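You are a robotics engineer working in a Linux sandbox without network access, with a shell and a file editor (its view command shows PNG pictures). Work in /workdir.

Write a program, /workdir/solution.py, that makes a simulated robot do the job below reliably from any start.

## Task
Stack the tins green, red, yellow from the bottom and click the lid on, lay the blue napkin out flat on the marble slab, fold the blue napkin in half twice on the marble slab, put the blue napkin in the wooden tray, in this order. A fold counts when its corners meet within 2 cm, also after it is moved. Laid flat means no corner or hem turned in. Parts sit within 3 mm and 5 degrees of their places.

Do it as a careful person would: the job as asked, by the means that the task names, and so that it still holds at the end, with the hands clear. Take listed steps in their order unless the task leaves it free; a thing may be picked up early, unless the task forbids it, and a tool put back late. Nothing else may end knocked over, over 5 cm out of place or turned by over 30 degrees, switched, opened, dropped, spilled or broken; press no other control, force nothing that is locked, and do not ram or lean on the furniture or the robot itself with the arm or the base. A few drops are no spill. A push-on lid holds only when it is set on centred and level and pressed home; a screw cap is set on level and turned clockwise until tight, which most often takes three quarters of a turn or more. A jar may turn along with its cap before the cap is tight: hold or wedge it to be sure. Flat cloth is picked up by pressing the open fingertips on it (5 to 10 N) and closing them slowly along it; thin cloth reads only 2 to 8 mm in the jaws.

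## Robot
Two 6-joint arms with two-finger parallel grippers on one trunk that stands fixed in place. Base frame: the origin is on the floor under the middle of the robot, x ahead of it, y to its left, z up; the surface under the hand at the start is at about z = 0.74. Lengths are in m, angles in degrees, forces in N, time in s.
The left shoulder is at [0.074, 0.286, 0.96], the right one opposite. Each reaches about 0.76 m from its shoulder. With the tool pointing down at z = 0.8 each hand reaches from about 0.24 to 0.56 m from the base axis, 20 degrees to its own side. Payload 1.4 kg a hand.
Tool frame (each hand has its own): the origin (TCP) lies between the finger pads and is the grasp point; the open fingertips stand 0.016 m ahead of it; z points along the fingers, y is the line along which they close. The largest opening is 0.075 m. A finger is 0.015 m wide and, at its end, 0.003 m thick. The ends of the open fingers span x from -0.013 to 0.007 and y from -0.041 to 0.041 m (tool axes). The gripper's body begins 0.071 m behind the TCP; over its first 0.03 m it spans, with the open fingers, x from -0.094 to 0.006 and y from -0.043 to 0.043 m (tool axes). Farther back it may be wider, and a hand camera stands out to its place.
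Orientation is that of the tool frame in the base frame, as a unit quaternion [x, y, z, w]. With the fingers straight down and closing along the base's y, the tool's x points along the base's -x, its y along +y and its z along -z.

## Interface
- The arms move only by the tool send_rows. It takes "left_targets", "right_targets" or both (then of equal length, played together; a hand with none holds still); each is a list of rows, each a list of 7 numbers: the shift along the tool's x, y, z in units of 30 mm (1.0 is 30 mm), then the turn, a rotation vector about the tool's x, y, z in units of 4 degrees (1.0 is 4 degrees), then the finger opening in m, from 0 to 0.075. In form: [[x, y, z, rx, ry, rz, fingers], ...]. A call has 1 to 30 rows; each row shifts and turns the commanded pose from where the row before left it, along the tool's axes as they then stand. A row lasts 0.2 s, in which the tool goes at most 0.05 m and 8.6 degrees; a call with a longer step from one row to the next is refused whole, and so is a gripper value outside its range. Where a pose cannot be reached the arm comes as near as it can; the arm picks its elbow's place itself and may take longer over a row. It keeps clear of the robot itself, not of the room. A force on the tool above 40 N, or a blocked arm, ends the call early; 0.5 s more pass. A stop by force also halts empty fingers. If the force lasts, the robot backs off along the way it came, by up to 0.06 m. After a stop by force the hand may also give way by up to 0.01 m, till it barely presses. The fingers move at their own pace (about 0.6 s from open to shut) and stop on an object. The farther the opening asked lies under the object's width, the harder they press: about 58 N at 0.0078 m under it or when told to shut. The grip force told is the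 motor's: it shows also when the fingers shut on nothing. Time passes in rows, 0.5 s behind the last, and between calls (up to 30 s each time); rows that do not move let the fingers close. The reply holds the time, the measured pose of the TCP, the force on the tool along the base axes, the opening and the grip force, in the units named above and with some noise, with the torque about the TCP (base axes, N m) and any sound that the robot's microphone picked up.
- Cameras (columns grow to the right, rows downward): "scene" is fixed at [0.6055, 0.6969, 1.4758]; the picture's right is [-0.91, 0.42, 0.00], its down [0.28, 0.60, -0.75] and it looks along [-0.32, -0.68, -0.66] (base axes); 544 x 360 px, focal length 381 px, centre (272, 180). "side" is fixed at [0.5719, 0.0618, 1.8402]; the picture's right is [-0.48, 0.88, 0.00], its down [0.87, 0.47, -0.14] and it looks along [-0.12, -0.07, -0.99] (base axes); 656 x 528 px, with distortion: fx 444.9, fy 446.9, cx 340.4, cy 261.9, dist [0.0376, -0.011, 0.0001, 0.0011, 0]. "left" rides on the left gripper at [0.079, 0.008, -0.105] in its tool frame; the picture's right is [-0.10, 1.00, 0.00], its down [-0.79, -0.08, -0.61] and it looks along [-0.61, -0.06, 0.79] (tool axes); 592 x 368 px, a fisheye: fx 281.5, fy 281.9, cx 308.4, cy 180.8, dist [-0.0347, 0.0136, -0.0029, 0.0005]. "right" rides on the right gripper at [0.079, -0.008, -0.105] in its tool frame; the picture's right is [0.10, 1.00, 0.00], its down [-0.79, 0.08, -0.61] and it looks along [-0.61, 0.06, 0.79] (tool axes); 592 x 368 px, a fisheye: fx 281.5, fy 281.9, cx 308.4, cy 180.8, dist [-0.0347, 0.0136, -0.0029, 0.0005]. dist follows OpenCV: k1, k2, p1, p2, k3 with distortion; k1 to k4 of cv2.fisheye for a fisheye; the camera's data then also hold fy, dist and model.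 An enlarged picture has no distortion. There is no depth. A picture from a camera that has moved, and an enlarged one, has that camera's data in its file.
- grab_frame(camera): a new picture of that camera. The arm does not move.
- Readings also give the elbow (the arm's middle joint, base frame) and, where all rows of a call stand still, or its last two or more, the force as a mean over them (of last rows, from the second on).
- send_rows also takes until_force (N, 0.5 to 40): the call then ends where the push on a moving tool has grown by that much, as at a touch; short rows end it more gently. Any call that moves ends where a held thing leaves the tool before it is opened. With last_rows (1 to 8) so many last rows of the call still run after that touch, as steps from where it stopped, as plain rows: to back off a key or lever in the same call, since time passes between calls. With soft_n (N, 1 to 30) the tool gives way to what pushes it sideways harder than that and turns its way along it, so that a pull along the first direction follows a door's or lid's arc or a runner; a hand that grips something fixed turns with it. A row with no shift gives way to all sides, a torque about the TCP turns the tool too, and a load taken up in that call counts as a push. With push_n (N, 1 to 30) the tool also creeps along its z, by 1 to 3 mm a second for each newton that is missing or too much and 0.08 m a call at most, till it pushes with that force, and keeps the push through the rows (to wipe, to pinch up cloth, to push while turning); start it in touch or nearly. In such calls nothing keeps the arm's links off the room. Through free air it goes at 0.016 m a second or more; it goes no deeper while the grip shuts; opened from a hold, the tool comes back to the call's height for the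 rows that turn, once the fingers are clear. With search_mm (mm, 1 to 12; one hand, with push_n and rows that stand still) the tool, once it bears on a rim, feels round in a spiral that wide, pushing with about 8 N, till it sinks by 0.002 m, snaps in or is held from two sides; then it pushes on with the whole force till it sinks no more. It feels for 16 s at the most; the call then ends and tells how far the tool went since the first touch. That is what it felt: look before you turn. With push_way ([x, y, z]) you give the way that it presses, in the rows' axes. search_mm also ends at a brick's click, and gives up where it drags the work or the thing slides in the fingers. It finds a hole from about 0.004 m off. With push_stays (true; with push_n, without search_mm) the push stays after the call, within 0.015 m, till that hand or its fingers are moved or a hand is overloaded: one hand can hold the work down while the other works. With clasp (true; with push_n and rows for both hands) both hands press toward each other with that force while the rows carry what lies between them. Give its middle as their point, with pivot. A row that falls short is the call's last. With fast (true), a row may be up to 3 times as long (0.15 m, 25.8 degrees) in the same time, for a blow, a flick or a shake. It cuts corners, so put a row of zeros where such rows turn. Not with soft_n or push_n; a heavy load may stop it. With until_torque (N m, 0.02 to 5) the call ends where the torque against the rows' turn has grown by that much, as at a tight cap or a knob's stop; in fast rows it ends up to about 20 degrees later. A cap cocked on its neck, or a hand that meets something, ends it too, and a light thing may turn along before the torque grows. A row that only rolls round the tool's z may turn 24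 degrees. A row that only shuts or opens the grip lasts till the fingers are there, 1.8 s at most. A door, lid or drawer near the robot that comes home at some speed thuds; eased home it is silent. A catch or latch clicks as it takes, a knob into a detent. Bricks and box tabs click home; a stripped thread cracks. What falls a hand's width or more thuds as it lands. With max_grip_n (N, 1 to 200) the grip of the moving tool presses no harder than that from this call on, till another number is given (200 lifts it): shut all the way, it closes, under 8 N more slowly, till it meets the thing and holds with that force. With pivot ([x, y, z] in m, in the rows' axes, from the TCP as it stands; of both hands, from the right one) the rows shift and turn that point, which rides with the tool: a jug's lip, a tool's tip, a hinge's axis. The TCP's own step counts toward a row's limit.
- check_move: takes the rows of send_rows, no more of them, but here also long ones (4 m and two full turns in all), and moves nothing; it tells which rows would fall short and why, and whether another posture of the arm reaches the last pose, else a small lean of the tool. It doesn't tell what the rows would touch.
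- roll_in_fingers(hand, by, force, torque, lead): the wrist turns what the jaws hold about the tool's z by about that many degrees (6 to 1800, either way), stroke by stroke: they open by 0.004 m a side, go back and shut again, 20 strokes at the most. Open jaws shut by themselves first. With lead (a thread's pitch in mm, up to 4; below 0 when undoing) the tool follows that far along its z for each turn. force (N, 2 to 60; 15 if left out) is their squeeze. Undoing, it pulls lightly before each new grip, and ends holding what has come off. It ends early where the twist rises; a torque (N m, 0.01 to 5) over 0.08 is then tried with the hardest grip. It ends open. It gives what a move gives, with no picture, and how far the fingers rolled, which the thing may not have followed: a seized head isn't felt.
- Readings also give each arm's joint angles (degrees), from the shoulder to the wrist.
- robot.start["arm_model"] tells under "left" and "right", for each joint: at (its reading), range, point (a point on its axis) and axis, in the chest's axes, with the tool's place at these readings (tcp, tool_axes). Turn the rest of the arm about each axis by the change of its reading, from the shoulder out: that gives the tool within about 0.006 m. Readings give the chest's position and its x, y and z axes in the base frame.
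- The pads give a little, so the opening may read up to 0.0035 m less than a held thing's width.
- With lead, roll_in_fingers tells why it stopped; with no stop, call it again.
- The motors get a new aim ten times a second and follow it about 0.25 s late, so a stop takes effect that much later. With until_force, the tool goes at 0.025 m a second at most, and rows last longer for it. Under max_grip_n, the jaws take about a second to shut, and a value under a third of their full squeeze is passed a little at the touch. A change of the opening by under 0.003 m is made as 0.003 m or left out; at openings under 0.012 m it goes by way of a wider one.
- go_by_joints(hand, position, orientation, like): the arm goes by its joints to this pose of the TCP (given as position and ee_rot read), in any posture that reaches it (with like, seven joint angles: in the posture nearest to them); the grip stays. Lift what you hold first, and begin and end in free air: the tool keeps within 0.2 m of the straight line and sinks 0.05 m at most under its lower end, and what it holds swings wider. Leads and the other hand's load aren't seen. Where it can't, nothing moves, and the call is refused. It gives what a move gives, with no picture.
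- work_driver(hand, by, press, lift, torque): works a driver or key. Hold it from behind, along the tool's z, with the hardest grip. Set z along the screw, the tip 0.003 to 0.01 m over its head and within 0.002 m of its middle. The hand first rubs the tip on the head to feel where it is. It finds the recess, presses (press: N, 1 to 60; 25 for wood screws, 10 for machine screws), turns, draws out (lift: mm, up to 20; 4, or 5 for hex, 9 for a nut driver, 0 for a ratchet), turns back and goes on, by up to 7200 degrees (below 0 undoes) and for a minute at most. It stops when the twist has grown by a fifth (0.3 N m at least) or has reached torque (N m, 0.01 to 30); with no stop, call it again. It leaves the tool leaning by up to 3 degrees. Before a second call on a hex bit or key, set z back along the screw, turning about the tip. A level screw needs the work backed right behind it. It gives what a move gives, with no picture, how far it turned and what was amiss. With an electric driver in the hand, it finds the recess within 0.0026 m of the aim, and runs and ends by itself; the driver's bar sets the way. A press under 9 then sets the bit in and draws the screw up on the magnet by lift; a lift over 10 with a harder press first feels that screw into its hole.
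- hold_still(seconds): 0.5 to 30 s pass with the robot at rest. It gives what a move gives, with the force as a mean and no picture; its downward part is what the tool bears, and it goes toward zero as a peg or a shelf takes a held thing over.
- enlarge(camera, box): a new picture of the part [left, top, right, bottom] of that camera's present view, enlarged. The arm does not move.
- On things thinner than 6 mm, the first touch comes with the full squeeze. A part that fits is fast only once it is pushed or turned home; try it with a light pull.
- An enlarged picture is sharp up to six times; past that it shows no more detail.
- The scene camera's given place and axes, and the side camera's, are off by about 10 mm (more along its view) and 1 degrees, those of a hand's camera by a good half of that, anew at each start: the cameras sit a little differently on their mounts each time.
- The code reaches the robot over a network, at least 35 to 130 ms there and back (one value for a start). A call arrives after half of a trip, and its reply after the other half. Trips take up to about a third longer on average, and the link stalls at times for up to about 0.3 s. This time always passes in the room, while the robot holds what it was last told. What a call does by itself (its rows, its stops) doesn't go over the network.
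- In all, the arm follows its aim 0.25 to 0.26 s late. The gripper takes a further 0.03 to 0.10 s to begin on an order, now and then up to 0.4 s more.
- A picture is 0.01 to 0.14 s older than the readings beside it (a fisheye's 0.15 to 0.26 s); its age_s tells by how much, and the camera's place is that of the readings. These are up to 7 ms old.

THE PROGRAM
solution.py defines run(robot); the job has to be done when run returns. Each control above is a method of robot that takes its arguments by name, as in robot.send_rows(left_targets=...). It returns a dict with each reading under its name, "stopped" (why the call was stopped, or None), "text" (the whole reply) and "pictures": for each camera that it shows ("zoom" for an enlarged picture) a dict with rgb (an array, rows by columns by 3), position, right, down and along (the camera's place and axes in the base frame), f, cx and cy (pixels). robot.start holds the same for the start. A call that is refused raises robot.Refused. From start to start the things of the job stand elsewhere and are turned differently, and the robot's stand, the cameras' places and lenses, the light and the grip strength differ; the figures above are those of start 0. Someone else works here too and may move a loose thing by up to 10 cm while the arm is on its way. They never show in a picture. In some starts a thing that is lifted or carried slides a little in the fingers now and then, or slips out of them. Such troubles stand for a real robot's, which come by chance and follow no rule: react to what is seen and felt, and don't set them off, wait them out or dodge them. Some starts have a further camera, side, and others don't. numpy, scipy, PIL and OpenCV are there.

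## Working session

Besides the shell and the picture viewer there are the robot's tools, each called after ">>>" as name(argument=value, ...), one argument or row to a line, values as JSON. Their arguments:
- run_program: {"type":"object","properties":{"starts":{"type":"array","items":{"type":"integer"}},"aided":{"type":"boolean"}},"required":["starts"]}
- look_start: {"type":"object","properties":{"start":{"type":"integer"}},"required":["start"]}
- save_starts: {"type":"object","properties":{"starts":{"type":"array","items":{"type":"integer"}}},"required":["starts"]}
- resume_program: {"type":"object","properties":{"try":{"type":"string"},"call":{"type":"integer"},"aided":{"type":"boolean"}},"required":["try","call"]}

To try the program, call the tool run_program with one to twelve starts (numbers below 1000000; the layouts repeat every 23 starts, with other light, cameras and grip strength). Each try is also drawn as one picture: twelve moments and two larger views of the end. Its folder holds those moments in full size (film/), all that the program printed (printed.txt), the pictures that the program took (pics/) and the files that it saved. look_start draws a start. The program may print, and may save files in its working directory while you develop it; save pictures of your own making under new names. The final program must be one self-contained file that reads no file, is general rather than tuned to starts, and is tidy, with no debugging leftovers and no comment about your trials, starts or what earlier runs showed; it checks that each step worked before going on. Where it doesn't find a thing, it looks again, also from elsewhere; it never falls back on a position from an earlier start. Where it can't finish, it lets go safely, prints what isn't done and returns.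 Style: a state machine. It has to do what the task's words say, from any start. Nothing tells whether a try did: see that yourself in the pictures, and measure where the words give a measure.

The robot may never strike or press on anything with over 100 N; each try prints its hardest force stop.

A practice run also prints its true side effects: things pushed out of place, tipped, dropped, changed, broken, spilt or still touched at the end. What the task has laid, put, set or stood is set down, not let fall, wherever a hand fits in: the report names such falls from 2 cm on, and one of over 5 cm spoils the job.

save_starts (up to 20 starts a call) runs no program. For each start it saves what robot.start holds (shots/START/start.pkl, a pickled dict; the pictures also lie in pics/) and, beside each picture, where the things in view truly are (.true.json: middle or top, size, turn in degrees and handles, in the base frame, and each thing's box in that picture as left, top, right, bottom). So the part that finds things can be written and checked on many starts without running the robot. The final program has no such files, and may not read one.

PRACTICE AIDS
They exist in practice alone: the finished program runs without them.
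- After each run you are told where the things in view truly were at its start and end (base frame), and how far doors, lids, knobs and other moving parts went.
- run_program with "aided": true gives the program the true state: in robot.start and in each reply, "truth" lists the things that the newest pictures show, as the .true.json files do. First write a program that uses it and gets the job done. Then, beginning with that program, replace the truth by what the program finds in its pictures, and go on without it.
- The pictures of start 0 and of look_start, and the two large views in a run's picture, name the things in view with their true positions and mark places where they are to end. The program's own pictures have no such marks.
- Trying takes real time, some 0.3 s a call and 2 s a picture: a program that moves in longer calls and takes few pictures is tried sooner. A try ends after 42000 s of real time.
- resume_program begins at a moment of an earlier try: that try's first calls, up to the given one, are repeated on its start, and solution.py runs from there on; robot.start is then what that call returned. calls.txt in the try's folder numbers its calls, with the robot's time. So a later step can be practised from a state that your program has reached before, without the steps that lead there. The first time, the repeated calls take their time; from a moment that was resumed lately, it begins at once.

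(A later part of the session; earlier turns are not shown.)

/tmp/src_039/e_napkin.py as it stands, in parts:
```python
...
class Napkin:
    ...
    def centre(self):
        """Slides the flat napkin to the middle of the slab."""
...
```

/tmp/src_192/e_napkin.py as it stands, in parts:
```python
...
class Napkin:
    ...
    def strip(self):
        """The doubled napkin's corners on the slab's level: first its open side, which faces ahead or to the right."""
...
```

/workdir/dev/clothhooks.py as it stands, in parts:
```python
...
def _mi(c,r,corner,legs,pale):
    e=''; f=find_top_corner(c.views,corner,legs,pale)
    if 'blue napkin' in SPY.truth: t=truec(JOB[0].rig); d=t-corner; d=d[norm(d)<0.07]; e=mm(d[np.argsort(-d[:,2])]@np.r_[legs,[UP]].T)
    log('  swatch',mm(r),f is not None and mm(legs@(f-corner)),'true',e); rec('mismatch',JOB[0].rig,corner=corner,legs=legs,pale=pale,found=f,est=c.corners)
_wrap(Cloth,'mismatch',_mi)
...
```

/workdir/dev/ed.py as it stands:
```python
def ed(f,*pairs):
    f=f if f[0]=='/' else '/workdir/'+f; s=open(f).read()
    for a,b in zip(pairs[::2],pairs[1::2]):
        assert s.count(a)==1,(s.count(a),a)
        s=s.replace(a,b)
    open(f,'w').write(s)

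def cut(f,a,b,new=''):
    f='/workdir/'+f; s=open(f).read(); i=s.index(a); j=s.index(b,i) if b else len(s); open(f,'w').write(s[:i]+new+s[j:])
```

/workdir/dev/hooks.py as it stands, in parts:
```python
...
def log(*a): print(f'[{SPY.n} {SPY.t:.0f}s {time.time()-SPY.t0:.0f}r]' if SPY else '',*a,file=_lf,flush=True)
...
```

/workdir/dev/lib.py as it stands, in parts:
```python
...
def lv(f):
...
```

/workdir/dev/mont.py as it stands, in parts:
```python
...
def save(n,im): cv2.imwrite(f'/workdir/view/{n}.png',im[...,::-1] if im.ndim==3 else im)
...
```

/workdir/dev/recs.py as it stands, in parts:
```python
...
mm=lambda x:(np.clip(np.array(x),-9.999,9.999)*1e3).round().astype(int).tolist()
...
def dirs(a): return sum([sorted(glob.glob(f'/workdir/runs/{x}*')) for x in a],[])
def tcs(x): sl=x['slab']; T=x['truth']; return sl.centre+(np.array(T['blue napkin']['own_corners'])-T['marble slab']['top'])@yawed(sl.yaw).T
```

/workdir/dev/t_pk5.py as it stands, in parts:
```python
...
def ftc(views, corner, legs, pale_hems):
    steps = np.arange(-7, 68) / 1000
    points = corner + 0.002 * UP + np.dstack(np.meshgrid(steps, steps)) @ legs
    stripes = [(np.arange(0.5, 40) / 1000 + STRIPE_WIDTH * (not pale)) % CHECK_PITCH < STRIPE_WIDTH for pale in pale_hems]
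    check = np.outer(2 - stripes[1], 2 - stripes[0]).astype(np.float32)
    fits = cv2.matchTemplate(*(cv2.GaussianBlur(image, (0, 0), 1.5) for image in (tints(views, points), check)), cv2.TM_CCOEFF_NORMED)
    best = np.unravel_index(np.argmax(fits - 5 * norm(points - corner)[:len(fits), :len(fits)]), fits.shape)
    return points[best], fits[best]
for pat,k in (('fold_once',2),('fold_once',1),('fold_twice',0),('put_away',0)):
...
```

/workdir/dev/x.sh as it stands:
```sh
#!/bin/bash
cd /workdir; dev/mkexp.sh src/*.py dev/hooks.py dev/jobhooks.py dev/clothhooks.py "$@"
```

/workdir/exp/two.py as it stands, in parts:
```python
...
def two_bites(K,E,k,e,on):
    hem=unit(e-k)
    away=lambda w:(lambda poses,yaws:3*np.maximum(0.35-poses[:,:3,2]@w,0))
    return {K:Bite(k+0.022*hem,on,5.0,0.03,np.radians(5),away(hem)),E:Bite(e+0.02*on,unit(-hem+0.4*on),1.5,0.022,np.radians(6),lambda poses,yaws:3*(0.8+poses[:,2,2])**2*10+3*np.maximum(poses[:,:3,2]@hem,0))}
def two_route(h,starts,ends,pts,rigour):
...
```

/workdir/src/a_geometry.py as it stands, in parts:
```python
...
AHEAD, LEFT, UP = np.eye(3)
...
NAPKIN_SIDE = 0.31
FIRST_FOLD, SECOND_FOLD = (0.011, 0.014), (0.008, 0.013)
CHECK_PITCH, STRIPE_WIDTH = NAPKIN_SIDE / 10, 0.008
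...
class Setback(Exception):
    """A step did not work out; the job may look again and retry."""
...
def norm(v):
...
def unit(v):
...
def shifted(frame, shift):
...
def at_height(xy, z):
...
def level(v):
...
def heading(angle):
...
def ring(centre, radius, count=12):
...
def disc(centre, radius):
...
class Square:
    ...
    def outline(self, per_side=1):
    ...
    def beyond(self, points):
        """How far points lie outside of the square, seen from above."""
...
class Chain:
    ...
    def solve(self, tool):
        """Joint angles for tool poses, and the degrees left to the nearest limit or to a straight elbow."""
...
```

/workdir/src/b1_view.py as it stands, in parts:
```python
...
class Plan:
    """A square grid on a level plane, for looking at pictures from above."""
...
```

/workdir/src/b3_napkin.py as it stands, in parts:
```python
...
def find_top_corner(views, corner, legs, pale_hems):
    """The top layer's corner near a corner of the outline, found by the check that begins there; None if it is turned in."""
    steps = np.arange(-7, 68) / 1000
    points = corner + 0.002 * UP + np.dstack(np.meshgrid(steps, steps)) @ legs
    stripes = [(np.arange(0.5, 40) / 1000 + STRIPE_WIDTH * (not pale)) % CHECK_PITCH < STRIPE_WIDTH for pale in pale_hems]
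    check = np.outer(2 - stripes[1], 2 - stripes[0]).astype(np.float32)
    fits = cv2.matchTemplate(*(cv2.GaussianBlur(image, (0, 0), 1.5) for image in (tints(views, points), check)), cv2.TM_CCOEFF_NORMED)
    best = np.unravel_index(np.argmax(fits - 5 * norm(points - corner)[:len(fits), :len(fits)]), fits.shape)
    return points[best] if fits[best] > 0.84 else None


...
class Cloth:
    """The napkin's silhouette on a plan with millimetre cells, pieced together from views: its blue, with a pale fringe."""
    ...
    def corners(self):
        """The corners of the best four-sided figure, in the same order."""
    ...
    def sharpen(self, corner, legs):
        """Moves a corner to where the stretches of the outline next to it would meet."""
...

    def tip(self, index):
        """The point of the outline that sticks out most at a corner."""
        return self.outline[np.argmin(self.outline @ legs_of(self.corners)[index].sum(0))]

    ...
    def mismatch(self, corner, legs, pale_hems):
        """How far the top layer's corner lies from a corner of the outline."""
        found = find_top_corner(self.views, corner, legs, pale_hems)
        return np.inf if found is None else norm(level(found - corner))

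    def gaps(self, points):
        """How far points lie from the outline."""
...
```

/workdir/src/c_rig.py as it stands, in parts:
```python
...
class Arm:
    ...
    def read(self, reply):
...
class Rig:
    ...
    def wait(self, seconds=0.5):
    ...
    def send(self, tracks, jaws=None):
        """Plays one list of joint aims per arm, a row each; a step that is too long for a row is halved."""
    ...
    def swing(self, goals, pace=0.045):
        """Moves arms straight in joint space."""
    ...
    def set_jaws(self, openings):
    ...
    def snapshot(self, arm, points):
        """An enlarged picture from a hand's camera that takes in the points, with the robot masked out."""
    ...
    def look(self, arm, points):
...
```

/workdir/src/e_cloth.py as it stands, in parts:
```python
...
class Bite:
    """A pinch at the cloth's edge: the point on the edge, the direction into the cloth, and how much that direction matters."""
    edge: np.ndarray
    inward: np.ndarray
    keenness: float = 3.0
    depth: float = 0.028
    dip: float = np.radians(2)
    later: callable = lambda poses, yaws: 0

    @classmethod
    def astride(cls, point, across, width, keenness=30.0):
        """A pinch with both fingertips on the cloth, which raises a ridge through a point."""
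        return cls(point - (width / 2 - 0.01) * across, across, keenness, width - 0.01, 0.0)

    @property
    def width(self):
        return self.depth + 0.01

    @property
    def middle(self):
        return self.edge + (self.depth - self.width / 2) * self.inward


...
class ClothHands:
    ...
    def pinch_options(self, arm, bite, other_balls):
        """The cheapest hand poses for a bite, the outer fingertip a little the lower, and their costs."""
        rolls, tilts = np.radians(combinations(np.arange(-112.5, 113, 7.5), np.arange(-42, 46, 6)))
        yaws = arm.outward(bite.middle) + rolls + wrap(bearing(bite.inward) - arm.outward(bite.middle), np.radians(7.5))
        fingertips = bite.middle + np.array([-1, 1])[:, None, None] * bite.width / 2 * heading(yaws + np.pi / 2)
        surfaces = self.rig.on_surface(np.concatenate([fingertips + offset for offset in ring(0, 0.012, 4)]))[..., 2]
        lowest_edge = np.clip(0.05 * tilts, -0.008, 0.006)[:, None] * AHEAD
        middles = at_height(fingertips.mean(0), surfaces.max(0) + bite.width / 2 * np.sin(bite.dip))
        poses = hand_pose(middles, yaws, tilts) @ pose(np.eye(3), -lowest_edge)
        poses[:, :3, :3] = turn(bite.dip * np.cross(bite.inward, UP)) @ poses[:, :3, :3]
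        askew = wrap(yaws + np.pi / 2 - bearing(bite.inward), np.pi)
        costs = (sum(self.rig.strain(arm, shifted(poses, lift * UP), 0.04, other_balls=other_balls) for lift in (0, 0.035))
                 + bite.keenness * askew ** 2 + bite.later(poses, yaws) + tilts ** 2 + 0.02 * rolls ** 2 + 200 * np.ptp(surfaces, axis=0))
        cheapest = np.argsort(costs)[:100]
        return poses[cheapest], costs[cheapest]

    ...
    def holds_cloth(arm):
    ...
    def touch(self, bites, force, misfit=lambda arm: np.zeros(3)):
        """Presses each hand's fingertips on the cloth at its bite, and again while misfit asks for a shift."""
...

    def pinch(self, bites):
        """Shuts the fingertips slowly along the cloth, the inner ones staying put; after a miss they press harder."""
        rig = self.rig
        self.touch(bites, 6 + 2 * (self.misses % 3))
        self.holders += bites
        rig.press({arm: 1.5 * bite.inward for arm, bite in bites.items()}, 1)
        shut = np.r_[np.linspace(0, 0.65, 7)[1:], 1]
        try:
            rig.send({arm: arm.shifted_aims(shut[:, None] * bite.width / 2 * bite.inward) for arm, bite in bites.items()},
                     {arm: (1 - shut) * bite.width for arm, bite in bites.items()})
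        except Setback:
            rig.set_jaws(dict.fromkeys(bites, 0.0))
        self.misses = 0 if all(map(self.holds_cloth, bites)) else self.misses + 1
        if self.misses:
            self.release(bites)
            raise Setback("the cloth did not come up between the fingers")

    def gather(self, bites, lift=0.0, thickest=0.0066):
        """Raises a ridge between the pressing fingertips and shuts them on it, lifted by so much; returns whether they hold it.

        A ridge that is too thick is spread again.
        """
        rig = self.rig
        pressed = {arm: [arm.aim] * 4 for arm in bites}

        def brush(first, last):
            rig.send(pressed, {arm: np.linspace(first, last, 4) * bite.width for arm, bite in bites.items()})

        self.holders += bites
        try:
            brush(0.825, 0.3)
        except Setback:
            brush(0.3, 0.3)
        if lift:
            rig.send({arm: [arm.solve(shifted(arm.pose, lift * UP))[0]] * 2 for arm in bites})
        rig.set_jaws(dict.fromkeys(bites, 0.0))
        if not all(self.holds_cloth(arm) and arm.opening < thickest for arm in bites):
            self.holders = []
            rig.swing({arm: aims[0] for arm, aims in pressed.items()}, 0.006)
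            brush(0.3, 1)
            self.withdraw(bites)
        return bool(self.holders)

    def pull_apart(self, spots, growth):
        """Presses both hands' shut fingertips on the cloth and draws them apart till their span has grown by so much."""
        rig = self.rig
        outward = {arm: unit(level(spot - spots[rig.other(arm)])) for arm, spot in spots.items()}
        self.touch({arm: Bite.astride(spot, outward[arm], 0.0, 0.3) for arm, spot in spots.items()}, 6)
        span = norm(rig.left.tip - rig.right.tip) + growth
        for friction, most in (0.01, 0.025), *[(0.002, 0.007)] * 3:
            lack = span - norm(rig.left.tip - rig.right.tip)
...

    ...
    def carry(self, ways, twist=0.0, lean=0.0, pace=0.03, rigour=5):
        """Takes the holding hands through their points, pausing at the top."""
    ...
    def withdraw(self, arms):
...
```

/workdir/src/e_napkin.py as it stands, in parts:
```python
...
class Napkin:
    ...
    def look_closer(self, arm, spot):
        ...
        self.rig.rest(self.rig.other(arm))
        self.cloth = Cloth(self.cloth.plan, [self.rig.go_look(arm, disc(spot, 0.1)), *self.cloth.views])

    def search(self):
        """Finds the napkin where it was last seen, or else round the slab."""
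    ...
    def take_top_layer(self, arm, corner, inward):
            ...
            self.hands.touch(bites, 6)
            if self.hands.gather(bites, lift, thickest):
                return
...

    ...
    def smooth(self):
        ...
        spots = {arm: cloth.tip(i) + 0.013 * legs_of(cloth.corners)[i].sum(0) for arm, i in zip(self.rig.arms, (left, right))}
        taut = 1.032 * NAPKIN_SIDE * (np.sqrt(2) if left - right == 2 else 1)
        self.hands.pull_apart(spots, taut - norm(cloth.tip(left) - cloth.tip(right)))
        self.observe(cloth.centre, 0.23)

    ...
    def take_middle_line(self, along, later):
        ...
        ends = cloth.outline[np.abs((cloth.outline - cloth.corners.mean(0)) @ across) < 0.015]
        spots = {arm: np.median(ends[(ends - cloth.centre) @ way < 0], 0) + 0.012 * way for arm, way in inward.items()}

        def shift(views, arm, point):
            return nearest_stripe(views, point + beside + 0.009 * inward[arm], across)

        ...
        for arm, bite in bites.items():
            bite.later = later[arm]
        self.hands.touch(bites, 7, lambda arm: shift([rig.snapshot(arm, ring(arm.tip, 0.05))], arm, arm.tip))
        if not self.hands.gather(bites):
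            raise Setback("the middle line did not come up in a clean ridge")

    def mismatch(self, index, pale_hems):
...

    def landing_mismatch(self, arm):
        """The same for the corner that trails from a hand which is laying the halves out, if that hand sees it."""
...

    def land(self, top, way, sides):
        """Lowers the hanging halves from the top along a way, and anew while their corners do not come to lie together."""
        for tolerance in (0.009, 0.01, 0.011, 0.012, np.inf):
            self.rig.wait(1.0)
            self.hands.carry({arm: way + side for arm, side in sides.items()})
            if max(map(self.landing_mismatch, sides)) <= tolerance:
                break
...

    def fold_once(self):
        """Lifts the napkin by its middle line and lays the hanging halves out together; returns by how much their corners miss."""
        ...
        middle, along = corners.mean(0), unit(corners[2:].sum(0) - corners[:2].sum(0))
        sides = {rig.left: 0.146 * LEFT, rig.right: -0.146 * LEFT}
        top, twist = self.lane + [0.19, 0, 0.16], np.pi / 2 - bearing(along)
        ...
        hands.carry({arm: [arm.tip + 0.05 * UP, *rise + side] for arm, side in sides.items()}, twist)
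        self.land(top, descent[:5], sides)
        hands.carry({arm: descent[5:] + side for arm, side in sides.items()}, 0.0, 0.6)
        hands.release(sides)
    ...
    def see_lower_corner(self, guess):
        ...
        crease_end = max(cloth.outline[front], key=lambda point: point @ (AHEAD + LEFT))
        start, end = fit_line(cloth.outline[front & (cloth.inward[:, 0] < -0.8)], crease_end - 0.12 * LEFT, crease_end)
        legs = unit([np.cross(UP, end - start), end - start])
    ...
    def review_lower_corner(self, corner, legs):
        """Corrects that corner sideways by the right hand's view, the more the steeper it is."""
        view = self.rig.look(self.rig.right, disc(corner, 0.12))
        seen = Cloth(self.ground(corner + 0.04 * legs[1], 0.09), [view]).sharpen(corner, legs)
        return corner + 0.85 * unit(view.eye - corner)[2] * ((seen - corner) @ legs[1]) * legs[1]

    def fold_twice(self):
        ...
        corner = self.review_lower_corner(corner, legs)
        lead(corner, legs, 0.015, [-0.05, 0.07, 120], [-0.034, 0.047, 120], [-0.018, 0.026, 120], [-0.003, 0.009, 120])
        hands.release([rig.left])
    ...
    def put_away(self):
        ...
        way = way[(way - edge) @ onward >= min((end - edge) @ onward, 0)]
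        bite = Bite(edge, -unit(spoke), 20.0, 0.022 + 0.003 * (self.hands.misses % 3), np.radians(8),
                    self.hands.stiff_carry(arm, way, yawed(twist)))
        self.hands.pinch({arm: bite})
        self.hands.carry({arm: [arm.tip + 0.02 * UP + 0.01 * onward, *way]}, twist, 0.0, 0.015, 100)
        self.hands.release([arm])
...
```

```bash
cd /workdir/dev && cat recs.py && cat > t_rev2.py <<'E'
from recs import *
def bound(c,corner,legs,reach=0.07,pc=4):
    pl=((c.outline-corner)@np.linalg.pinv(legs)); pl=pl[pl.max(1)<reach]
    if not len(pl): return corner
    return corner+(np.percentile(pl,pc,axis=0)+0.001)@legs
def ground(sl,centre,reach):
    plan=Plan(centre,reach,0.001); plan.points[...,2]=np.maximum(sl.centre[2]-0.01*(sl.beyond(level(plan.points))>=0),sl.centre[2]-np.maximum(sl.beyond(plan.points)-0.02,0)/3); return plan
rows=[]
for d in dirs(sys.argv[1:]):
    L=open(d+'/log.txt').read().splitlines()
    for l in L:
        if 'NOTE lower' in l: b=np.radians([float(x) for x in l.split('[')[-1].strip(']').split()]); legs=heading(b); n0=int(l[1:].split()[0]); lo=np.array(eval(re.search(r'\[\[.*\]\]',l)[0]))/1e3
        if 'NOTE review' in l:
            n=int(l[1:].split()[0])
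            try: x=lv(f'{d}/v/{n:04d}.pkl')
            except Exception: continue
            v=x['v']; T=tcs(x); sl=x['slab']; T=T[np.argsort(T[:,2])[:2]]
            e=at_height(T.mean(0)-lo.mean(0),sl.centre[2]); t=legs@(T.mean(0)-e)
            r=[unit(v.eye-e)[2],*t,*(legs@(T[0]-T[1]))]
            try:
                for fr in (9,18):
                    c=Cloth(ground(sl,e+0.04*legs[1],0.09),[v],fr)
                    r+=[*(legs@(c.sharpen(e,legs)-e)-t),*(legs@(bound(c,e,legs)-e)-t),*(legs@(bound(c,e,legs,0.04)-e)-t)]
            except Setback: continue
            rows.append(r); print(d.split('/')[-1],n,round(r[0],2),'t',mm(r[1:3]),'d',mm(r[3:5]),'|',*[mm(r[i:i+2]) for i in range(5,len(r),2)])
R=np.array(rows); np.save('/tmp/rev.npy',R); print(len(R)); print(mm(R.mean(0))); print(mm(R.std(0)))
E
python3 t_rev2.py 21[0-9] 22[0-9] | tail -60
```

```text
from lib import *
import re
mm=lambda x:(np.clip(np.array(x),-9.999,9.999)*1e3).round().astype(int).tolist()
def recs(d):
    R=[]
    if os.path.exists(d+'/rec.pkl'):
        f=open(d+'/rec.pkl','rb')
        try:
            while 1: R.append(pickle.load(f))
        except EOFError: pass
    return R
def dirs(a): return sum([sorted(glob.glob(f'/workdir/runs/{x}*')) for x in a],[])
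def tcs(x): sl=x['slab']; T=x['truth']; return sl.centre+(np.array(T['blue napkin']['own_corners'])-T['marble slab']['top'])@yawed(sl.yaw).TTraceback (most recent call last):
  File "/workdir/dev/t_rev2.py", line 10, in <module>
    L=open(d+'/log.txt').read().splitlines()
      ~~~~^^^^^^^^^^^^^^
FileNotFoundError: [Errno 2] No such file or directory: '/workdir/runs/220_start53/log.txt'
```

```bash
cd /workdir/dev && sed -i "s|^def dirs(a): return .*|def dirs(a): return [d for d in sum([sorted(glob.glob(f'/workdir/runs/{x}*')) for x in a],[]) if os.path.exists(d+'/log.txt')]|" recs.py && python3 t_rev2.py 21[0-9] 22[0-9] | tail -60
```

```text
225_start117 783 0.97 t [-1, -8] d [-4, 4] | [3, 2] [2, 2] [2, 2] [0, 2] [-1, 2] [-1, 2]
225_start117 1498 0.95 t [5, -6] d [4, 5] | [-4, 1] [-4, 0] [-4, 0] [-4, 1] [-4, 0] [-4, 0]
225_start119 817 0.94 t [-2, 6] d [-9, -1] | [1, -1] [0, -1] [0, -2] [-6, -1] [-6, -1] [-6, -1]
225_start119 1319 0.94 t [13, 11] d [-22, -10] | [-12, -7] [-13, -9] [-13, -8] [-12, -7] [-13, -9] [-13, -8]
225_start123 1385 0.56 t [-27, 4] d [-1, -10] | [29, -7] [0, -20] [0, -9] [29, -10] [0, -21] [0, -12]
225_start126 742 0.57 t [3, -7] d [-3, 7] | [-3, 5] [-5, -1] [-4, 0] [-3, 5] [-5, -1] [-4, 0]
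225_start127 511 0.45 t [2, -7] d [-3, -4] | [14, 5] [-2, -1] [-2, -1] [0, 2] [-2, -1] [-2, -1]
225_start127 1078 0.51 t [-2, -2] d [9, -5] | [-2, 4] [-2, -4] [-2, 2] [-4, 4] [-4, -4] [-5, 3]
225_start129 898 0.97 t [4, 3] d [-7, 11] | [-4, -5] [-4, -5] [-4, -5] [-4, -5] [-4, -5] [-4, -5]
225_start133 777 0.99 t [5, 5] d [-6, 5] | [-3, -1] [-4, -2] [-4, -1] [-3, -1] [-4, -2] [-4, -1]
225_start135 639 0.97 t [2, 7] d [9, -44] | [6, -21] [-8, -21] [-9, -21] [6, -21] [-9, -21] [-9, -21]
11
[803, 0, 0, -3, -4, 2, -2, -4, -6, -4, -4, 0, -3, -5, -6, -5, -4]
[213, 10, 6, 8, 14, 10, 7, 4, 8, 4, 6, 10, 7, 3, 8, 3, 7]
```

```bash
cd /workdir/dev && python3 t_parts.py 224 225 | cut -c1-200 | tail -32; sed -n 1,30p t_pk3.py; grep -n "def consensus" -A22 ../src/b1_view.py
```

```text
start101 855 up   ang -1.0 at [-2, 5] lower [-4, -4] review False drag [12, 6] tip [-10, 9] inhand [2, 2] top-tip [31, -10] lowmove [0, -6] FINAL [12, 3]
start101 1429 up   ang 7.0 at [-1, 36] lower [-2, -8] review False drag [8, 2] tip [-11, 8] inhand [2, -4] top-tip [26, -8] lowmove [0, -2] FINAL [8, 7]
start102 525 side ang 1.0 at [-3, 14] lower [4, 3] review False drag [10, -2] tip [-10, 12] inhand [-1, -10] top-tip [23, -22] lowmove [4, -2] FINAL [-6, -9]
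start102 1339 side ang 8.0 at [-2, 53] lower [-4, -2] review False drag [2, -2] tip [-12, 9] inhand [-4, -6] top-tip [18, -8] lowmove [0, -2] FINAL [8, 8]
start103 643 side ang 7.0 at [0, 34] lower [2, 2] review False drag [8, 10] tip [-10, 9] inhand [2, -4] top-tip [18, -4] lowmove [0, -4] FINAL [-4, -4]
start103 929 side ang 7.0 at [14, 18] lower [-6, 2] review False drag [19, 0] tip [-9, 12] inhand [0, -5] top-tip [20, -15] lowmove [4, -7] FINAL [-6, 2]
start105 603 up   ang 5.0 at [-1, 25] lower [-2, -2] review False drag [14, 4] tip [-10, 9] inhand [2, -9] top-tip [23, -14] lowmove [0, -3] FINAL [1, -4]
start108 890 up   ang 7.0 at [-3, 43] lower [-2, -7] review False drag [2, -1] tip [-9, 9] inhand [3, -3] top-tip [35, -9] lowmove [8, -1] FINAL [20, 9]
start108 1498 up   ang 4.0 at [-10, 26] lower [1, -9] review False drag [1, 1] tip [-11, 8] inhand [2, 6] top-tip [29, -2] lowmove [3, -2] FINAL [13, 16]
start109 1611 up   ang 4.0 at [-11, 22] lower [-8, 9] review False drag [-24, 74] tip [-10, 9] inhand [6, -8] top-tip [13, -12] lowmove [2, -1] FINAL [34, -85]
start110 685 up   ang 7.0 at [0, 36] lower [-4, 2] review False drag [6, -3] tip [-11, 9] inhand [3, -8] top-tip [26, -16] lowmove [-2, -5] FINAL [16, 0]
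start110 1389 up   ang 6.0 at [6, 32] lower [0, 4] review False drag [10, 0] tip [-8, 11] inhand [2, -13] top-tip [22, -18] lowmove [4, -2] FINAL [1, -9]
start92 1375 up   ang 5.0 at [5, 11] lower [-12, 8] review False drag [24, 8] tip [-8, 8] inhand [6, -5] top-tip [22, -12] lowmove [-2, -2] FINAL [3, -18]
start93 1016 up   ang 5.0 at [-5, 36] lower [-2, -2] review False drag [7, -3] tip [-10, 9] inhand [2, -6] top-tip [50, -8] lowmove [34, 2] FINAL [0, 2]
start96 787 up   ang 6.0 at [3, 36] lower [-4, 11] review False drag [10, 2] tip [-11, 9] inhand [2, -5] top-tip [16, -8] lowmove [0, -2] FINAL [0, -10]
start97 1587 side ang -1.0 at [0, -7] lower [-4, 9] review False drag [10, 1] tip [-9, 7] inhand [0, -7] top-tip [22, -12] lowmove [0, -2] FINAL [7, -14]
start99 750 side ang 5.0 at [6, 11] lower [-2, 2] review False drag [13, 3] tip [-11, 9] inhand [0, -16] top-tip [28, -34] lowmove [4, -19] FINAL [1, -10]
start117 797 up   ang 4.0 at [3, 20] lower [2, -8] review [2, -2] drag [18, 4] tip [-2, 9] inhand [2, -6] top-tip [22, -12] lowmove [1, -1] FINAL [-1, -4]
start117 1511 up   ang 7.0 at [-4, 47] lower [-4, -7] review [-4, -3] drag [5, 0] tip [-10, 7] inhand [-57, 46] top-tip [-47, 44] lowmove [0, 0] FINAL [-58, 55]
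start119 830 up   ang 1.0 at [-6, 7] lower [2, 6] review [2, 2] drag [9, -1] tip [-2, 10] inhand [0, -4] top-tip [13, -6] lowmove [0, -2] FINAL [0, 4]
start119 1332 up   ang 5.0 at [12, 27] lower [-14, 10] review [-12, 7] drag [1, -2] tip [-3, 7] inhand [0, 0] top-tip [16, 2] lowmove [0, 0] FINAL [24, 4]
start123 1399 side ang -9.0 at [-16, 16] lower [28, 0] review [28, 1] drag [18, 0] tip [3, 10] inhand [0, -9] top-tip [28, -10] lowmove [2, 1] FINAL [-18, -2]
start126 756 side ang 1.0 at [-1, 15] lower [-2, -8] review [-2, -6] drag [15, 0] tip [-9, 8] inhand [0, -1] top-tip [30, -6] lowmove [-1, -1] FINAL [10, 9]
start127 524 side ang 5.0 at [5, 25] lower [-2, -7] review [-2, -6] drag [10, 2] tip [0, 11] inhand [0, -6] top-tip [24, -8] lowmove [-6, -3] FINAL [20, 10]
start127 1092 side ang 4.0 at [7, 24] lower [2, -2] review [2, -3] drag [11, 2] tip [-9, 11] inhand [-2, -8] top-tip [28, -8] lowmove [2, -1] FINAL [3, 6]
start129 912 up   ang 3.0 at [11, -4] lower [-4, 2] review [-4, 4] drag [22, 6] tip [-12, 6] inhand [2, -8] top-tip [22, -14] lowmove [0, 0] FINAL [-8, -17]
start133 791 up   ang 6.0 at [2, 20] lower [-6, 4] review [-6, 1] drag [12, 4] tip [0, 9] inhand [0, -3] top-tip [22, -6] lowmove [0, 0] FINAL [16, -1]
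start135 653 up   ang 1.0 at [-3, 12] lower [-2, 7] review [-2, 18] drag [13, 10] tip [-1, 11] inhand [2, 0] top-tip [15, -12] lowmove [2, -2] FINAL [1, -27]
from recs import *
def packets(pat):
    for f in sorted(glob.glob(f'/workdir/dev/pk/{pat}*')):
        p=pickle.load(open(f,'rb')); xs=[lv(g) for g in p['files']]; sl=xs[0]['slab']; z=sl.centre[2]-0.005*(p['tag']=='put_away')
        c=Cloth(Plan(at_height(p['est'].mean(0),z),0.2,0.001),[x['v'] for x in xs],int(os.environ.get('FR',18))); co=at_height(c.corners,sl.centre[2])
        if p['tag']!='fold_once': co=np.roll(co,-norm(co-np.median(p['true'],0)).argmin(),0)
        yield p,c,co
def crop(p,c,corner,legs,marks,text,s=0.00025,hi=0.06):
    vs=c.views; e=corner+0.002*UP; T=p['true']
    P=e+np.dstack(np.meshgrid(np.arange(hi,-0.012,-s),np.arange(-0.012,hi,s)))@legs[::-1]
    im=u8(vs[0].sample(P)*1.2); inv=np.linalg.pinv(legs)
    def px(p): p=vs[0].eye+(p-vs[0].eye)*(e[2]-vs[0].eye[2])/(p[2]-vs[0].eye[2]); a,b=(p-e)@inv; return (int((hi-b)/s),int((0.012+a)/s))
    for q in c.outline: cv2.circle(im,px(q),1,(255,255,0),-1)
    for q,col in zip(T,[(255,0,0),(255,160,0),(0,255,0),(0,110,0)]): cv2.circle(im,px(q),3,col,-1)
    for q,col in zip(marks,[(255,0,0),(255,0,255),(0,255,255),(0,0,0)]):
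        if q is not None: cv2.drawMarker(im,px(q),col,0,12)
    cv2.putText(im,f"{p['d'].split('start')[1]}@{p['n']} {text}",(1,im.shape[0]-5),0,0.5,(255,0,0),2); return im
if __name__=='__main__':
  ims=[]
  for p,c,co in packets(sys.argv[1]):
    T=p['true']; legs=legs_of(co)[0]; f=find_top_corner(c.views,co[0],legs,p['pale'][0]); e=c.mismatch(co[0],legs,p['pale'][0])
    ims.append((cdist(T[:,:2],T[:,:2]).max(),crop(p,c,co[0],legs,[f,co[0]],f"t{mm(cdist(T[:,:2],T[:,:2]).max())}/{mm(cdist(T,T).max())} e{mm(e)} z{mm(T[0,2]-co[0,2])}")))
  save('v',montage([i for _,i in sorted(ims,key=lambda x:x[0])],6))
```

```bash
cd /workdir && mkdir -p bak/226pre && cp src/*.py bak/226pre/ && cat > /tmp/e1.py <<'E'
import sys; sys.path.insert(0,'/workdir/dev')
from ed import *
# --- seeing
ed('src/b3_napkin.py',
'''found by the check that begins there; None if it is turned in."""''','''found by the check that begins there, and how well that fits."""''',
'''    return points[best] if fits[best] > 0.84 else None''','''    return points[best], fits[best]''',
'''    def tip(self, index):''','''    def outermost(self, corner, legs):
        """Moves a corner till its legs just take in all layers that lie there."""
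        for reach in (0.07, 0.04):
            places = np.r_[(self.outline - corner) @ np.linalg.pinv(legs), [[0, 0]]]
            corner = corner + (np.percentile(places[places.max(1) < reach], 4, axis=0) + 0.001) @ legs
        return corner

    def tip(self, index):''',
'''        """How far the top layer's corner lies from a corner of the outline."""
        found = find_top_corner(self.views, corner, legs, pale_hems)
        return np.inf if found is None else norm(level(found - corner))
''','''        """How far apart the layers seem to end at a corner of the outline; a top corner that is not flat counts as farther off."""
        corner = self.outermost(corner, legs)
        top, fit = find_top_corner(self.views, corner, legs, pale_hems)
        return max(norm(level(top - corner)), self.gaps(corner[None])[0] - 0.002) + 0.07 * max(0.95 - fit, 0)
''')
ed('src/a_geometry.py','(0.011, 0.014), (0.008, 0.013)','(0.009, 0.011), (0.009, 0.012)')
# --- hands
cut('src/e_cloth.py','    def gather(self','    def pull_apart','''    def gather(self, bites, lift=0.0, thickest=0.0066):
        """Raises a ridge between the pressing fingertips and shuts them on it, lifted by so much; returns the bites that missed.

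        A ridge that is too thick is spread again.
        """
        rig = self.rig
        pressed = {arm: arm.aim for arm in bites}

        def brush(arms, first, last):
            rig.send({arm: [pressed[arm]] * 4 for arm in arms}, {arm: np.linspace(first, last, 4) * bites[arm].width for arm in arms})

        self.holders += bites
        try:
            brush(bites, 0.825, 0.3)
        except Setback:
            brush(bites, 0.3, 0.3)
        if lift:
            rig.send({arm: [arm.solve(shifted(arm.pose, lift * UP))[0]] * 2 for arm in bites})
        rig.set_jaws(dict.fromkeys(bites, 0.0))
        missed = {arm: bite for arm, bite in bites.items() if not self.holds_cloth(arm) or arm.opening > thickest}
        if missed:
            self.holders = [arm for arm in self.holders if arm not in missed]
            rig.swing({arm: pressed[arm] for arm in missed}, 0.006)
            brush(missed, 0.3, 1)
            self.withdraw(missed)
        return missed

''')
ed('src/e_cloth.py',
'''    later: callable = lambda poses, yaws: 0
''','''    later: callable = lambda poses, yaws: 0
    tilt: float = 0.0
''',
'''                 + bite.keenness * askew ** 2 + bite.later(poses, yaws) + tilts ** 2 + 0.02 * rolls ** 2 + 200 * np.ptp(surfaces, axis=0))''',
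'''                 + bite.keenness * askew ** 2 + bite.later(poses, yaws) + (tilts - bite.tilt) ** 2 + 0.02 * rolls ** 2
                 + 200 * np.ptp(surfaces, axis=0))''',
'''    def pinch(self, bites):''','''    def pinch(self, bites, force=6):''',
'''self.touch(bites, 6 + 2 * (self.misses % 3))''','''self.touch(bites, force + 2 * (self.misses % 3))''')
# --- napkin
cut('src/e_napkin.py','    def landing_mismatch','    def fold_once')
ed('src/e_napkin.py',
'''            if self.hands.gather(bites, lift, thickest):''','''            if not self.hands.gather(bites, lift, thickest):''',
'''*self.cloth.views])''','''*self.cloth.views], 18)''',
'''0) + 0.012 * way for arm''','''0) + 0.014 * way for arm''',
'''point + beside + 0.009 * inward[arm]''','''point + beside + 0.007 * inward[arm]''',
'''            bite.later = later[arm]
        self.hands.touch(bites, 7, lambda arm: shift([rig.snapshot(arm, ring(arm.tip, 0.05))], arm, arm.tip))
        if not self.hands.gather(bites):
            raise Setback("the middle line did not come up in a clean ridge")
''','''            bite.later, bite.tilt = later[arm], 0.3
        for force in (9, 12, 14):
            self.hands.touch(bites, force, lambda arm: shift([rig.snapshot(arm, ring(arm.tip, 0.05))], arm, arm.tip))
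            bites = self.hands.gather(bites)
            if not bites:
                return
        raise Setback("the middle line did not come up in a clean ridge")
''',
'''{rig.left: 0.146 * LEFT, rig.right: -0.146 * LEFT}''','''{rig.left: 0.144 * LEFT, rig.right: -0.144 * LEFT}''',
'''        self.land(top, descent[:5], sides)
''','''        rig.wait(1.0)
        hands.carry({arm: descent[:5] + side for arm, side in sides.items()})
''',
'''crease_end - 0.12 * LEFT, crease_end)''','''crease_end - 0.12 * LEFT, crease_end, 0.04)''',
'''        """Corrects that corner sideways by the right hand's view, the more the steeper it is."""
        view = self.rig.look(self.rig.right, disc(corner, 0.12))
        seen = Cloth(self.ground(corner + 0.04 * legs[1], 0.09), [view]).sharpen(corner, legs)
        return corner + 0.85 * unit(view.eye - corner)[2] * ((seen - corner) @ legs[1]) * legs[1]
''','''        """Measures that corner anew from the right hand, which sees it once it has come close."""
        view = self.rig.look(self.rig.right, disc(corner, 0.12))
        return Cloth(self.ground(corner + 0.04 * legs[1], 0.09), [view], 18).outermost(corner, legs)
''',
'''[-0.05, 0.07, 120], [-0.034, 0.047, 120], [-0.018, 0.026, 120], [-0.003, 0.009, 120]''','''[-0.053, 0.07, 120], [-0.038, 0.047, 120], [-0.023, 0.026, 120], [-0.008, 0.009, 120]''',
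'''np.radians(8),''','''np.radians(6),''',
'''        self.hands.pinch({arm: bite})
        self.hands.carry({arm: [arm.tip + 0.02''','''        self.hands.pinch({arm: bite}, 11)
        self.hands.carry({arm: [arm.tip + 0.02''',
'''        taut = 1.032 * NAPKIN_SIDE * (np.sqrt(2) if left - right == 2 else 1)
        self.hands.pull_apart(spots, taut - norm(cloth.tip(left) - cloth.tip(right)))
''','''        diagonals = norm(cloth.corners[2:] - cloth.corners[:2])
        growth = np.ptp(diagonals) / 2 + 0.004 if left - right == 2 else 1.032 * NAPKIN_SIDE - norm(cloth.tip(left) - cloth.tip(right))
        self.hands.pull_apart(spots, growth)
''')
ed('dev/clothhooks.py','''f=find_top_corner(c.views,corner,legs,pale)''','''corner=c.outermost(corner,legs); f,sc=find_top_corner(c.views,corner,legs,pale)''',
'''f is not None and mm(legs@(f-corner)),''','''mm(legs@(f-corner)),round(float(sc),2),'gap',mm(c.gaps(corner[None])[0]),''')
E
python3 /tmp/e1.py; grep -h "NOTE smoothed" -B14 runs/225_start*/log.txt | grep -E "SHAPE.*smooth|NOTE smoothed" | cut -c1-220 | head -40; grep -n "def consensus" -A20 src/*.py
```

```text
[383 494s 819r]   SHAPE lay_flat -> smooth sides [308, 307, 304, 313] cg [1, 6, 3, 1] eg 5 true [301, 304, 307, 311] [435, 430] 0.95
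[408 536s 872r] NOTE smoothed sides [305, 309, 313, 313] [312, 313, 310, 317] diag [446, 430] [445, 441] z [1, 9, 2, 2] top 9 open 0.98 share 1.033 at [10, -5] 2
[499 668s 1150r]   SHAPE find_napkin -> smooth sides [307, 307, 297, 319] cg [1, 4, 2, 1] eg 6 true [306, 301, 313, 301] [440, 424] 0.96
[520 706s 1198r] NOTE smoothed sides [306, 309, 314, 317] [321, 307, 313, 321] diag [445, 436] [440, 452] z [1, 13, 2, 2] top 13 open 0.99 share 1.049 at [18, -4] 2
[520 706s 1198r]   SHAPE smooth -> smooth sides [321, 307, 313, 321] cg [0, 6, 2, 3] eg 5 true [310, 306, 317, 314] [445, 437] 0.99
[544 745s 1245r] NOTE smoothed sides [307, 310, 314, 317] [320, 308, 311, 321] diag [449, 433] [444, 446] z [1, 13, 3, 2] top 13 open 0.99 share 1.047 at [17, -7] 1
[1026 1460s 3131r]   SHAPE scrape -> smooth sides [308, 306, 299, 316] cg [4, 8, 3, 0] eg 9 true [303, 294, 308, 295] [439, 409] 0.94
[1045 1493s 3171r] NOTE smoothed sides [308, 311, 308, 315] [314, 313, 308, 319] diag [439, 440] [440, 447] z [9, 9, 1, 2] top 10 open 0.98 share 1.04 at [3, 4] -2
[1045 1493s 3171r]   SHAPE smooth -> smooth sides [314, 313, 308, 319] cg [2, 6, 0, 3] eg 5 true [312, 308, 315, 308] [440, 439] 0.98
[1065 1526s 3214r] NOTE smoothed sides [308, 311, 306, 313] [316, 312, 306, 320] diag [436, 440] [438, 448] z [9, 9, 1, 2] top 10 open 0.98 share 1.038 at [3, 4] -2
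[1065 1526s 3214r]   SHAPE smooth -> smooth sides [316, 312, 306, 320] cg [3, 8, 1, 3] eg 5 true [311, 306, 313, 308] [440, 436] 0.98
[1090 1562s 3269r] NOTE smoothed sides [309, 312, 308, 313] [316, 314, 306, 318] diag [441, 437] [444, 443] z [9, 9, 1, 2] top 10 open 0.98 share 1.037 at [2, 1] -3
[1214 1770s 3665r]   SHAPE find_napkin -> smooth sides [296, 312, 302, 313] cg [2, 5, 1, 1] eg 9 true [310, 306, 306, 290] [427, 430] 0.94
[1214 1770s 3665r]   SHAPE smooth -> sweep sides [296, 312, 302, 313] cg [2, 5, 1, 1] eg 9 true [310, 306, 306, 290] [427, 430] 0.94
[1257 1838s 3773r]   SHAPE scrape -> smooth sides [305, 312, 303, 317] cg [3, 7, 1, 2] eg 9 true [310, 308, 309, 297] [432, 434] 0.95
[1282 1877s 3820r] NOTE smoothed sides [306, 312, 310, 313] [312, 314, 309, 319] diag [441, 436] [445, 442] z [9, 9, 1, 2] top 9 open 0.98 share 1.039 at [2, -2] -1
[523 763s 1681r]   SHAPE scrape -> smooth sides [311, 304, 295, 305] cg [1, 2, 1, 9] eg 11 true [296, 308, 297, 271] [409, 418] 0.94
[547 801s 1725r] NOTE smoothed sides [308, 313, 269, 297] [311, 319, 312, 307] diag [425, 414] [440, 443] z [19, 1, 1, 1] top 19 open 0.96 share 1.031 at [-3, -6] -2
[547 801s 1725r]   SHAPE smooth -> sweep sides [311, 319, 312, 307] cg [2, 2, 6, 23] eg 13 true [297, 309, 313, 269] [414, 426] 0.96
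[566 832s 1762r]   SHAPE sweep -> smooth sides [308, 315, 298, 306] cg [2, 0, 3, 1] eg 7 true [302, 305, 311, 281] [425, 422] 0.94
[589 870s 1807r] NOTE smoothed sides [314, 315, 284, 308] [315, 321, 302, 310] diag [436, 427] [443, 440] z [13, 1, 1, 1] top 14 open 0.98 share 1.042 at [-13, 13] -3
[1046 1586s 3549r]   SHAPE scrape -> smooth sides [307, 309, 310, 309] cg [2, 7, 1, 4] eg 9 true [300, 296, 309, 303] [436, 417] 0.94
[1071 1624s 3601r] NOTE smoothed sides [310, 301, 298, 311] [313, 314, 313, 310] diag [424, 438] [441, 443] z [1, 1, 11, 1] top 11 open 1.0 share 1.041 at [3, 2] -1
[647 948s 1712r]   SHAPE scrape -> smooth sides [304, 302, 308, 311] cg [7, 1, 2, 3] eg 6 true [297, 297, 304, 309] [439, 415] 0.96
[674 994s 1777r] NOTE smoothed sides [301, 315, 307, 301] [314, 310, 306, 315] diag [433, 433] [448, 432] z [9, 1, 1, 1] top 9 open 0.97 share 1.025 at [-5, -2] -4
[370 487s 832r]   SHAPE scrape -> smooth sides [311, 313, 314, 310] cg [2, 1, 2, 7] eg 7 true [310, 314, 312, 306] [444, 435] 0.97
[394 525s 879r] NOTE smoothed sides [316, 316, 312, 316] [314, 316, 317, 317] diag [447, 445] [448, 446] z [1, 1, 1, 1] top 6 open 0.99 share 1.058 at [-13, -1] -2
[754 1096s 2346r]   SHAPE scrape -> smooth sides [313, 313, 306, 307] cg [1, 2, 1, 4] eg 8 true [304, 312, 313, 302] [443, 427] 0.96
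[778 1139s 2389r] NOTE smoothed sides [315, 316, 310, 310] [316, 317, 314, 312] diag [441, 444] [442, 448] z [1, 1, 5, 6] top 9 open 0.99 share 1.048 at [-7, 5] 2
[817 1196s 2516r]   SHAPE find_napkin -> smooth sides [309, 312, 300, 314] cg [2, 1, 0, 5] eg 5 true [310, 309, 313, 295] [437, 431] 0.96
[841 1239s 2567r] NOTE smoothed sides [317, 316, 307, 312] [317, 317, 311, 315] diag [444, 441] [445, 445] z [1, 1, 5, 6] top 8 open 0.99 share 1.051 at [-14, 9] 3
[978 1448s 2955r]   SHAPE find_napkin -> smooth sides [307, 313, 283, 315] cg [3, 3, 1, 6] eg 11 true [311, 307, 314, 280] [432, 425] 0.93
[1002 1490s 3004r] NOTE smoothed sides [315, 316, 307, 313] [317, 316, 310, 315] diag [445, 439] [450, 441] z [1, 1, 6, 6] top 8 open 0.99 share 1.045 at [-10, 3] -1
[519 716s 1237r]   SHAPE sweep -> smooth sides [312, 309, 305, 302] cg [4, 3, 2, 3] eg 8 true [308, 314, 310, 304] [442, 432] 0.96
[546 756s 1286r] NOTE smoothed sides [311, 312, 311, 306] [313, 306, 312, 306] diag [433, 444] [435, 440] z [-9, -6, 11, 1] top 11 open 0.98 share 1.022 at [-24, -37] 0
[858 1210s 2398r]   SHAPE scrape -> smooth sides [312, 311, 299, 299] cg [1, 1, 1, 2] eg 11 true [294, 311, 303, 290] [437, 409] 0.93
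[884 1250s 2441r] NOTE smoothed sides [313, 300, 283, 303] [314, 309, 301, 303] diag [410, 437] [424, 442] z [1, 1, 23, 12] top 23 open 0.94 share 1.017 at [-6, -12] 1
[884 1250s 2441r]   SHAPE smooth -> sweep sides [314, 309, 301, 303] cg [2, 2, 1, 4] eg 12 true [303, 313, 301, 283] [437, 411] 0.94
[904 1282s 2482r]   SHAPE sweep -> smooth sides [313, 311, 305, 300] cg [2, 2, 2, 0] eg 7 true [303, 313, 306, 289] [437, 419] 0.94
[932 1323s 2533r] NOTE smoothed sides [312, 306, 290, 300] [315, 307, 301, 302] diag [418, 436] [423, 443] z [1, 1, 19, 13] top 19 open 0.94 share 1.01 at [-5, -13] 1
src/b2_tiffin.py:34:def consensus(effects, wanted, weights, spread, tolerance):
src/b2_tiffin.py-35-    """The values, within about spread, with which effects @ values meets the weightiest set of wanted numbers."""
src/b2_tiffin.py-36-    scaled = effects * spread
src/b2_tiffin.py-37-    products = (scaled[:, :, None] * scaled[:, None]).reshape(len(wanted), len(spread) ** 2)
src/b2_tiffin.py-38-    trust = np.random.default_rng(0).random((400, len(wanted))) * weights.sum() < 6 * weights
src/b2_tiffin.py-39-    for width in tolerance * np.array([3, 2, 1, 1]):
src/b2_tiffin.py-40-        normal = (trust @ products).reshape(-1, len(spread), len(spread)) + 2 * tolerance ** 2 * np.eye(len(spread))
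src/b2_tiffin.py-41-        trials = np.linalg.solve(normal, ((trust * wanted) @ scaled)[..., None])[..., 0]
src/b2_tiffin.py-42-        trust = weights * np.exp(-0.5 * ((trials @ scaled.T - wanted) / width) ** 2)
src/b2_tiffin.py-43-    return spread * trials[np.argmax(trust.sum(1) - norm(trials) ** 2)]
src/b2_tiffin.py-44-
src/b2_tiffin.py-45-
src/b2_tiffin.py-46-def fit_circle(view, guess, radius, response, doubt, loose):
src/b2_tiffin.py-47-    """Fits a circle that lies within doubt of the origin of a frame; returns its frame and the share of it found.
src/b2_tiffin.py-48-
src/b2_tiffin.py-49-    loose gives how far the circle may be off in height (m) and in tilt (radians).
src/b2_tiffin.py-50-    """
src/b2_tiffin.py-51-    spokes = ring(0, 1.0, 120)
src/b2_tiffin.py-52-    offsets = np.arange(-doubt - 0.008, doubt + 0.008, SCAN_STEP)
src/b2_tiffin.py-53-
src/b2_tiffin.py-54-    def scan(frame):
```

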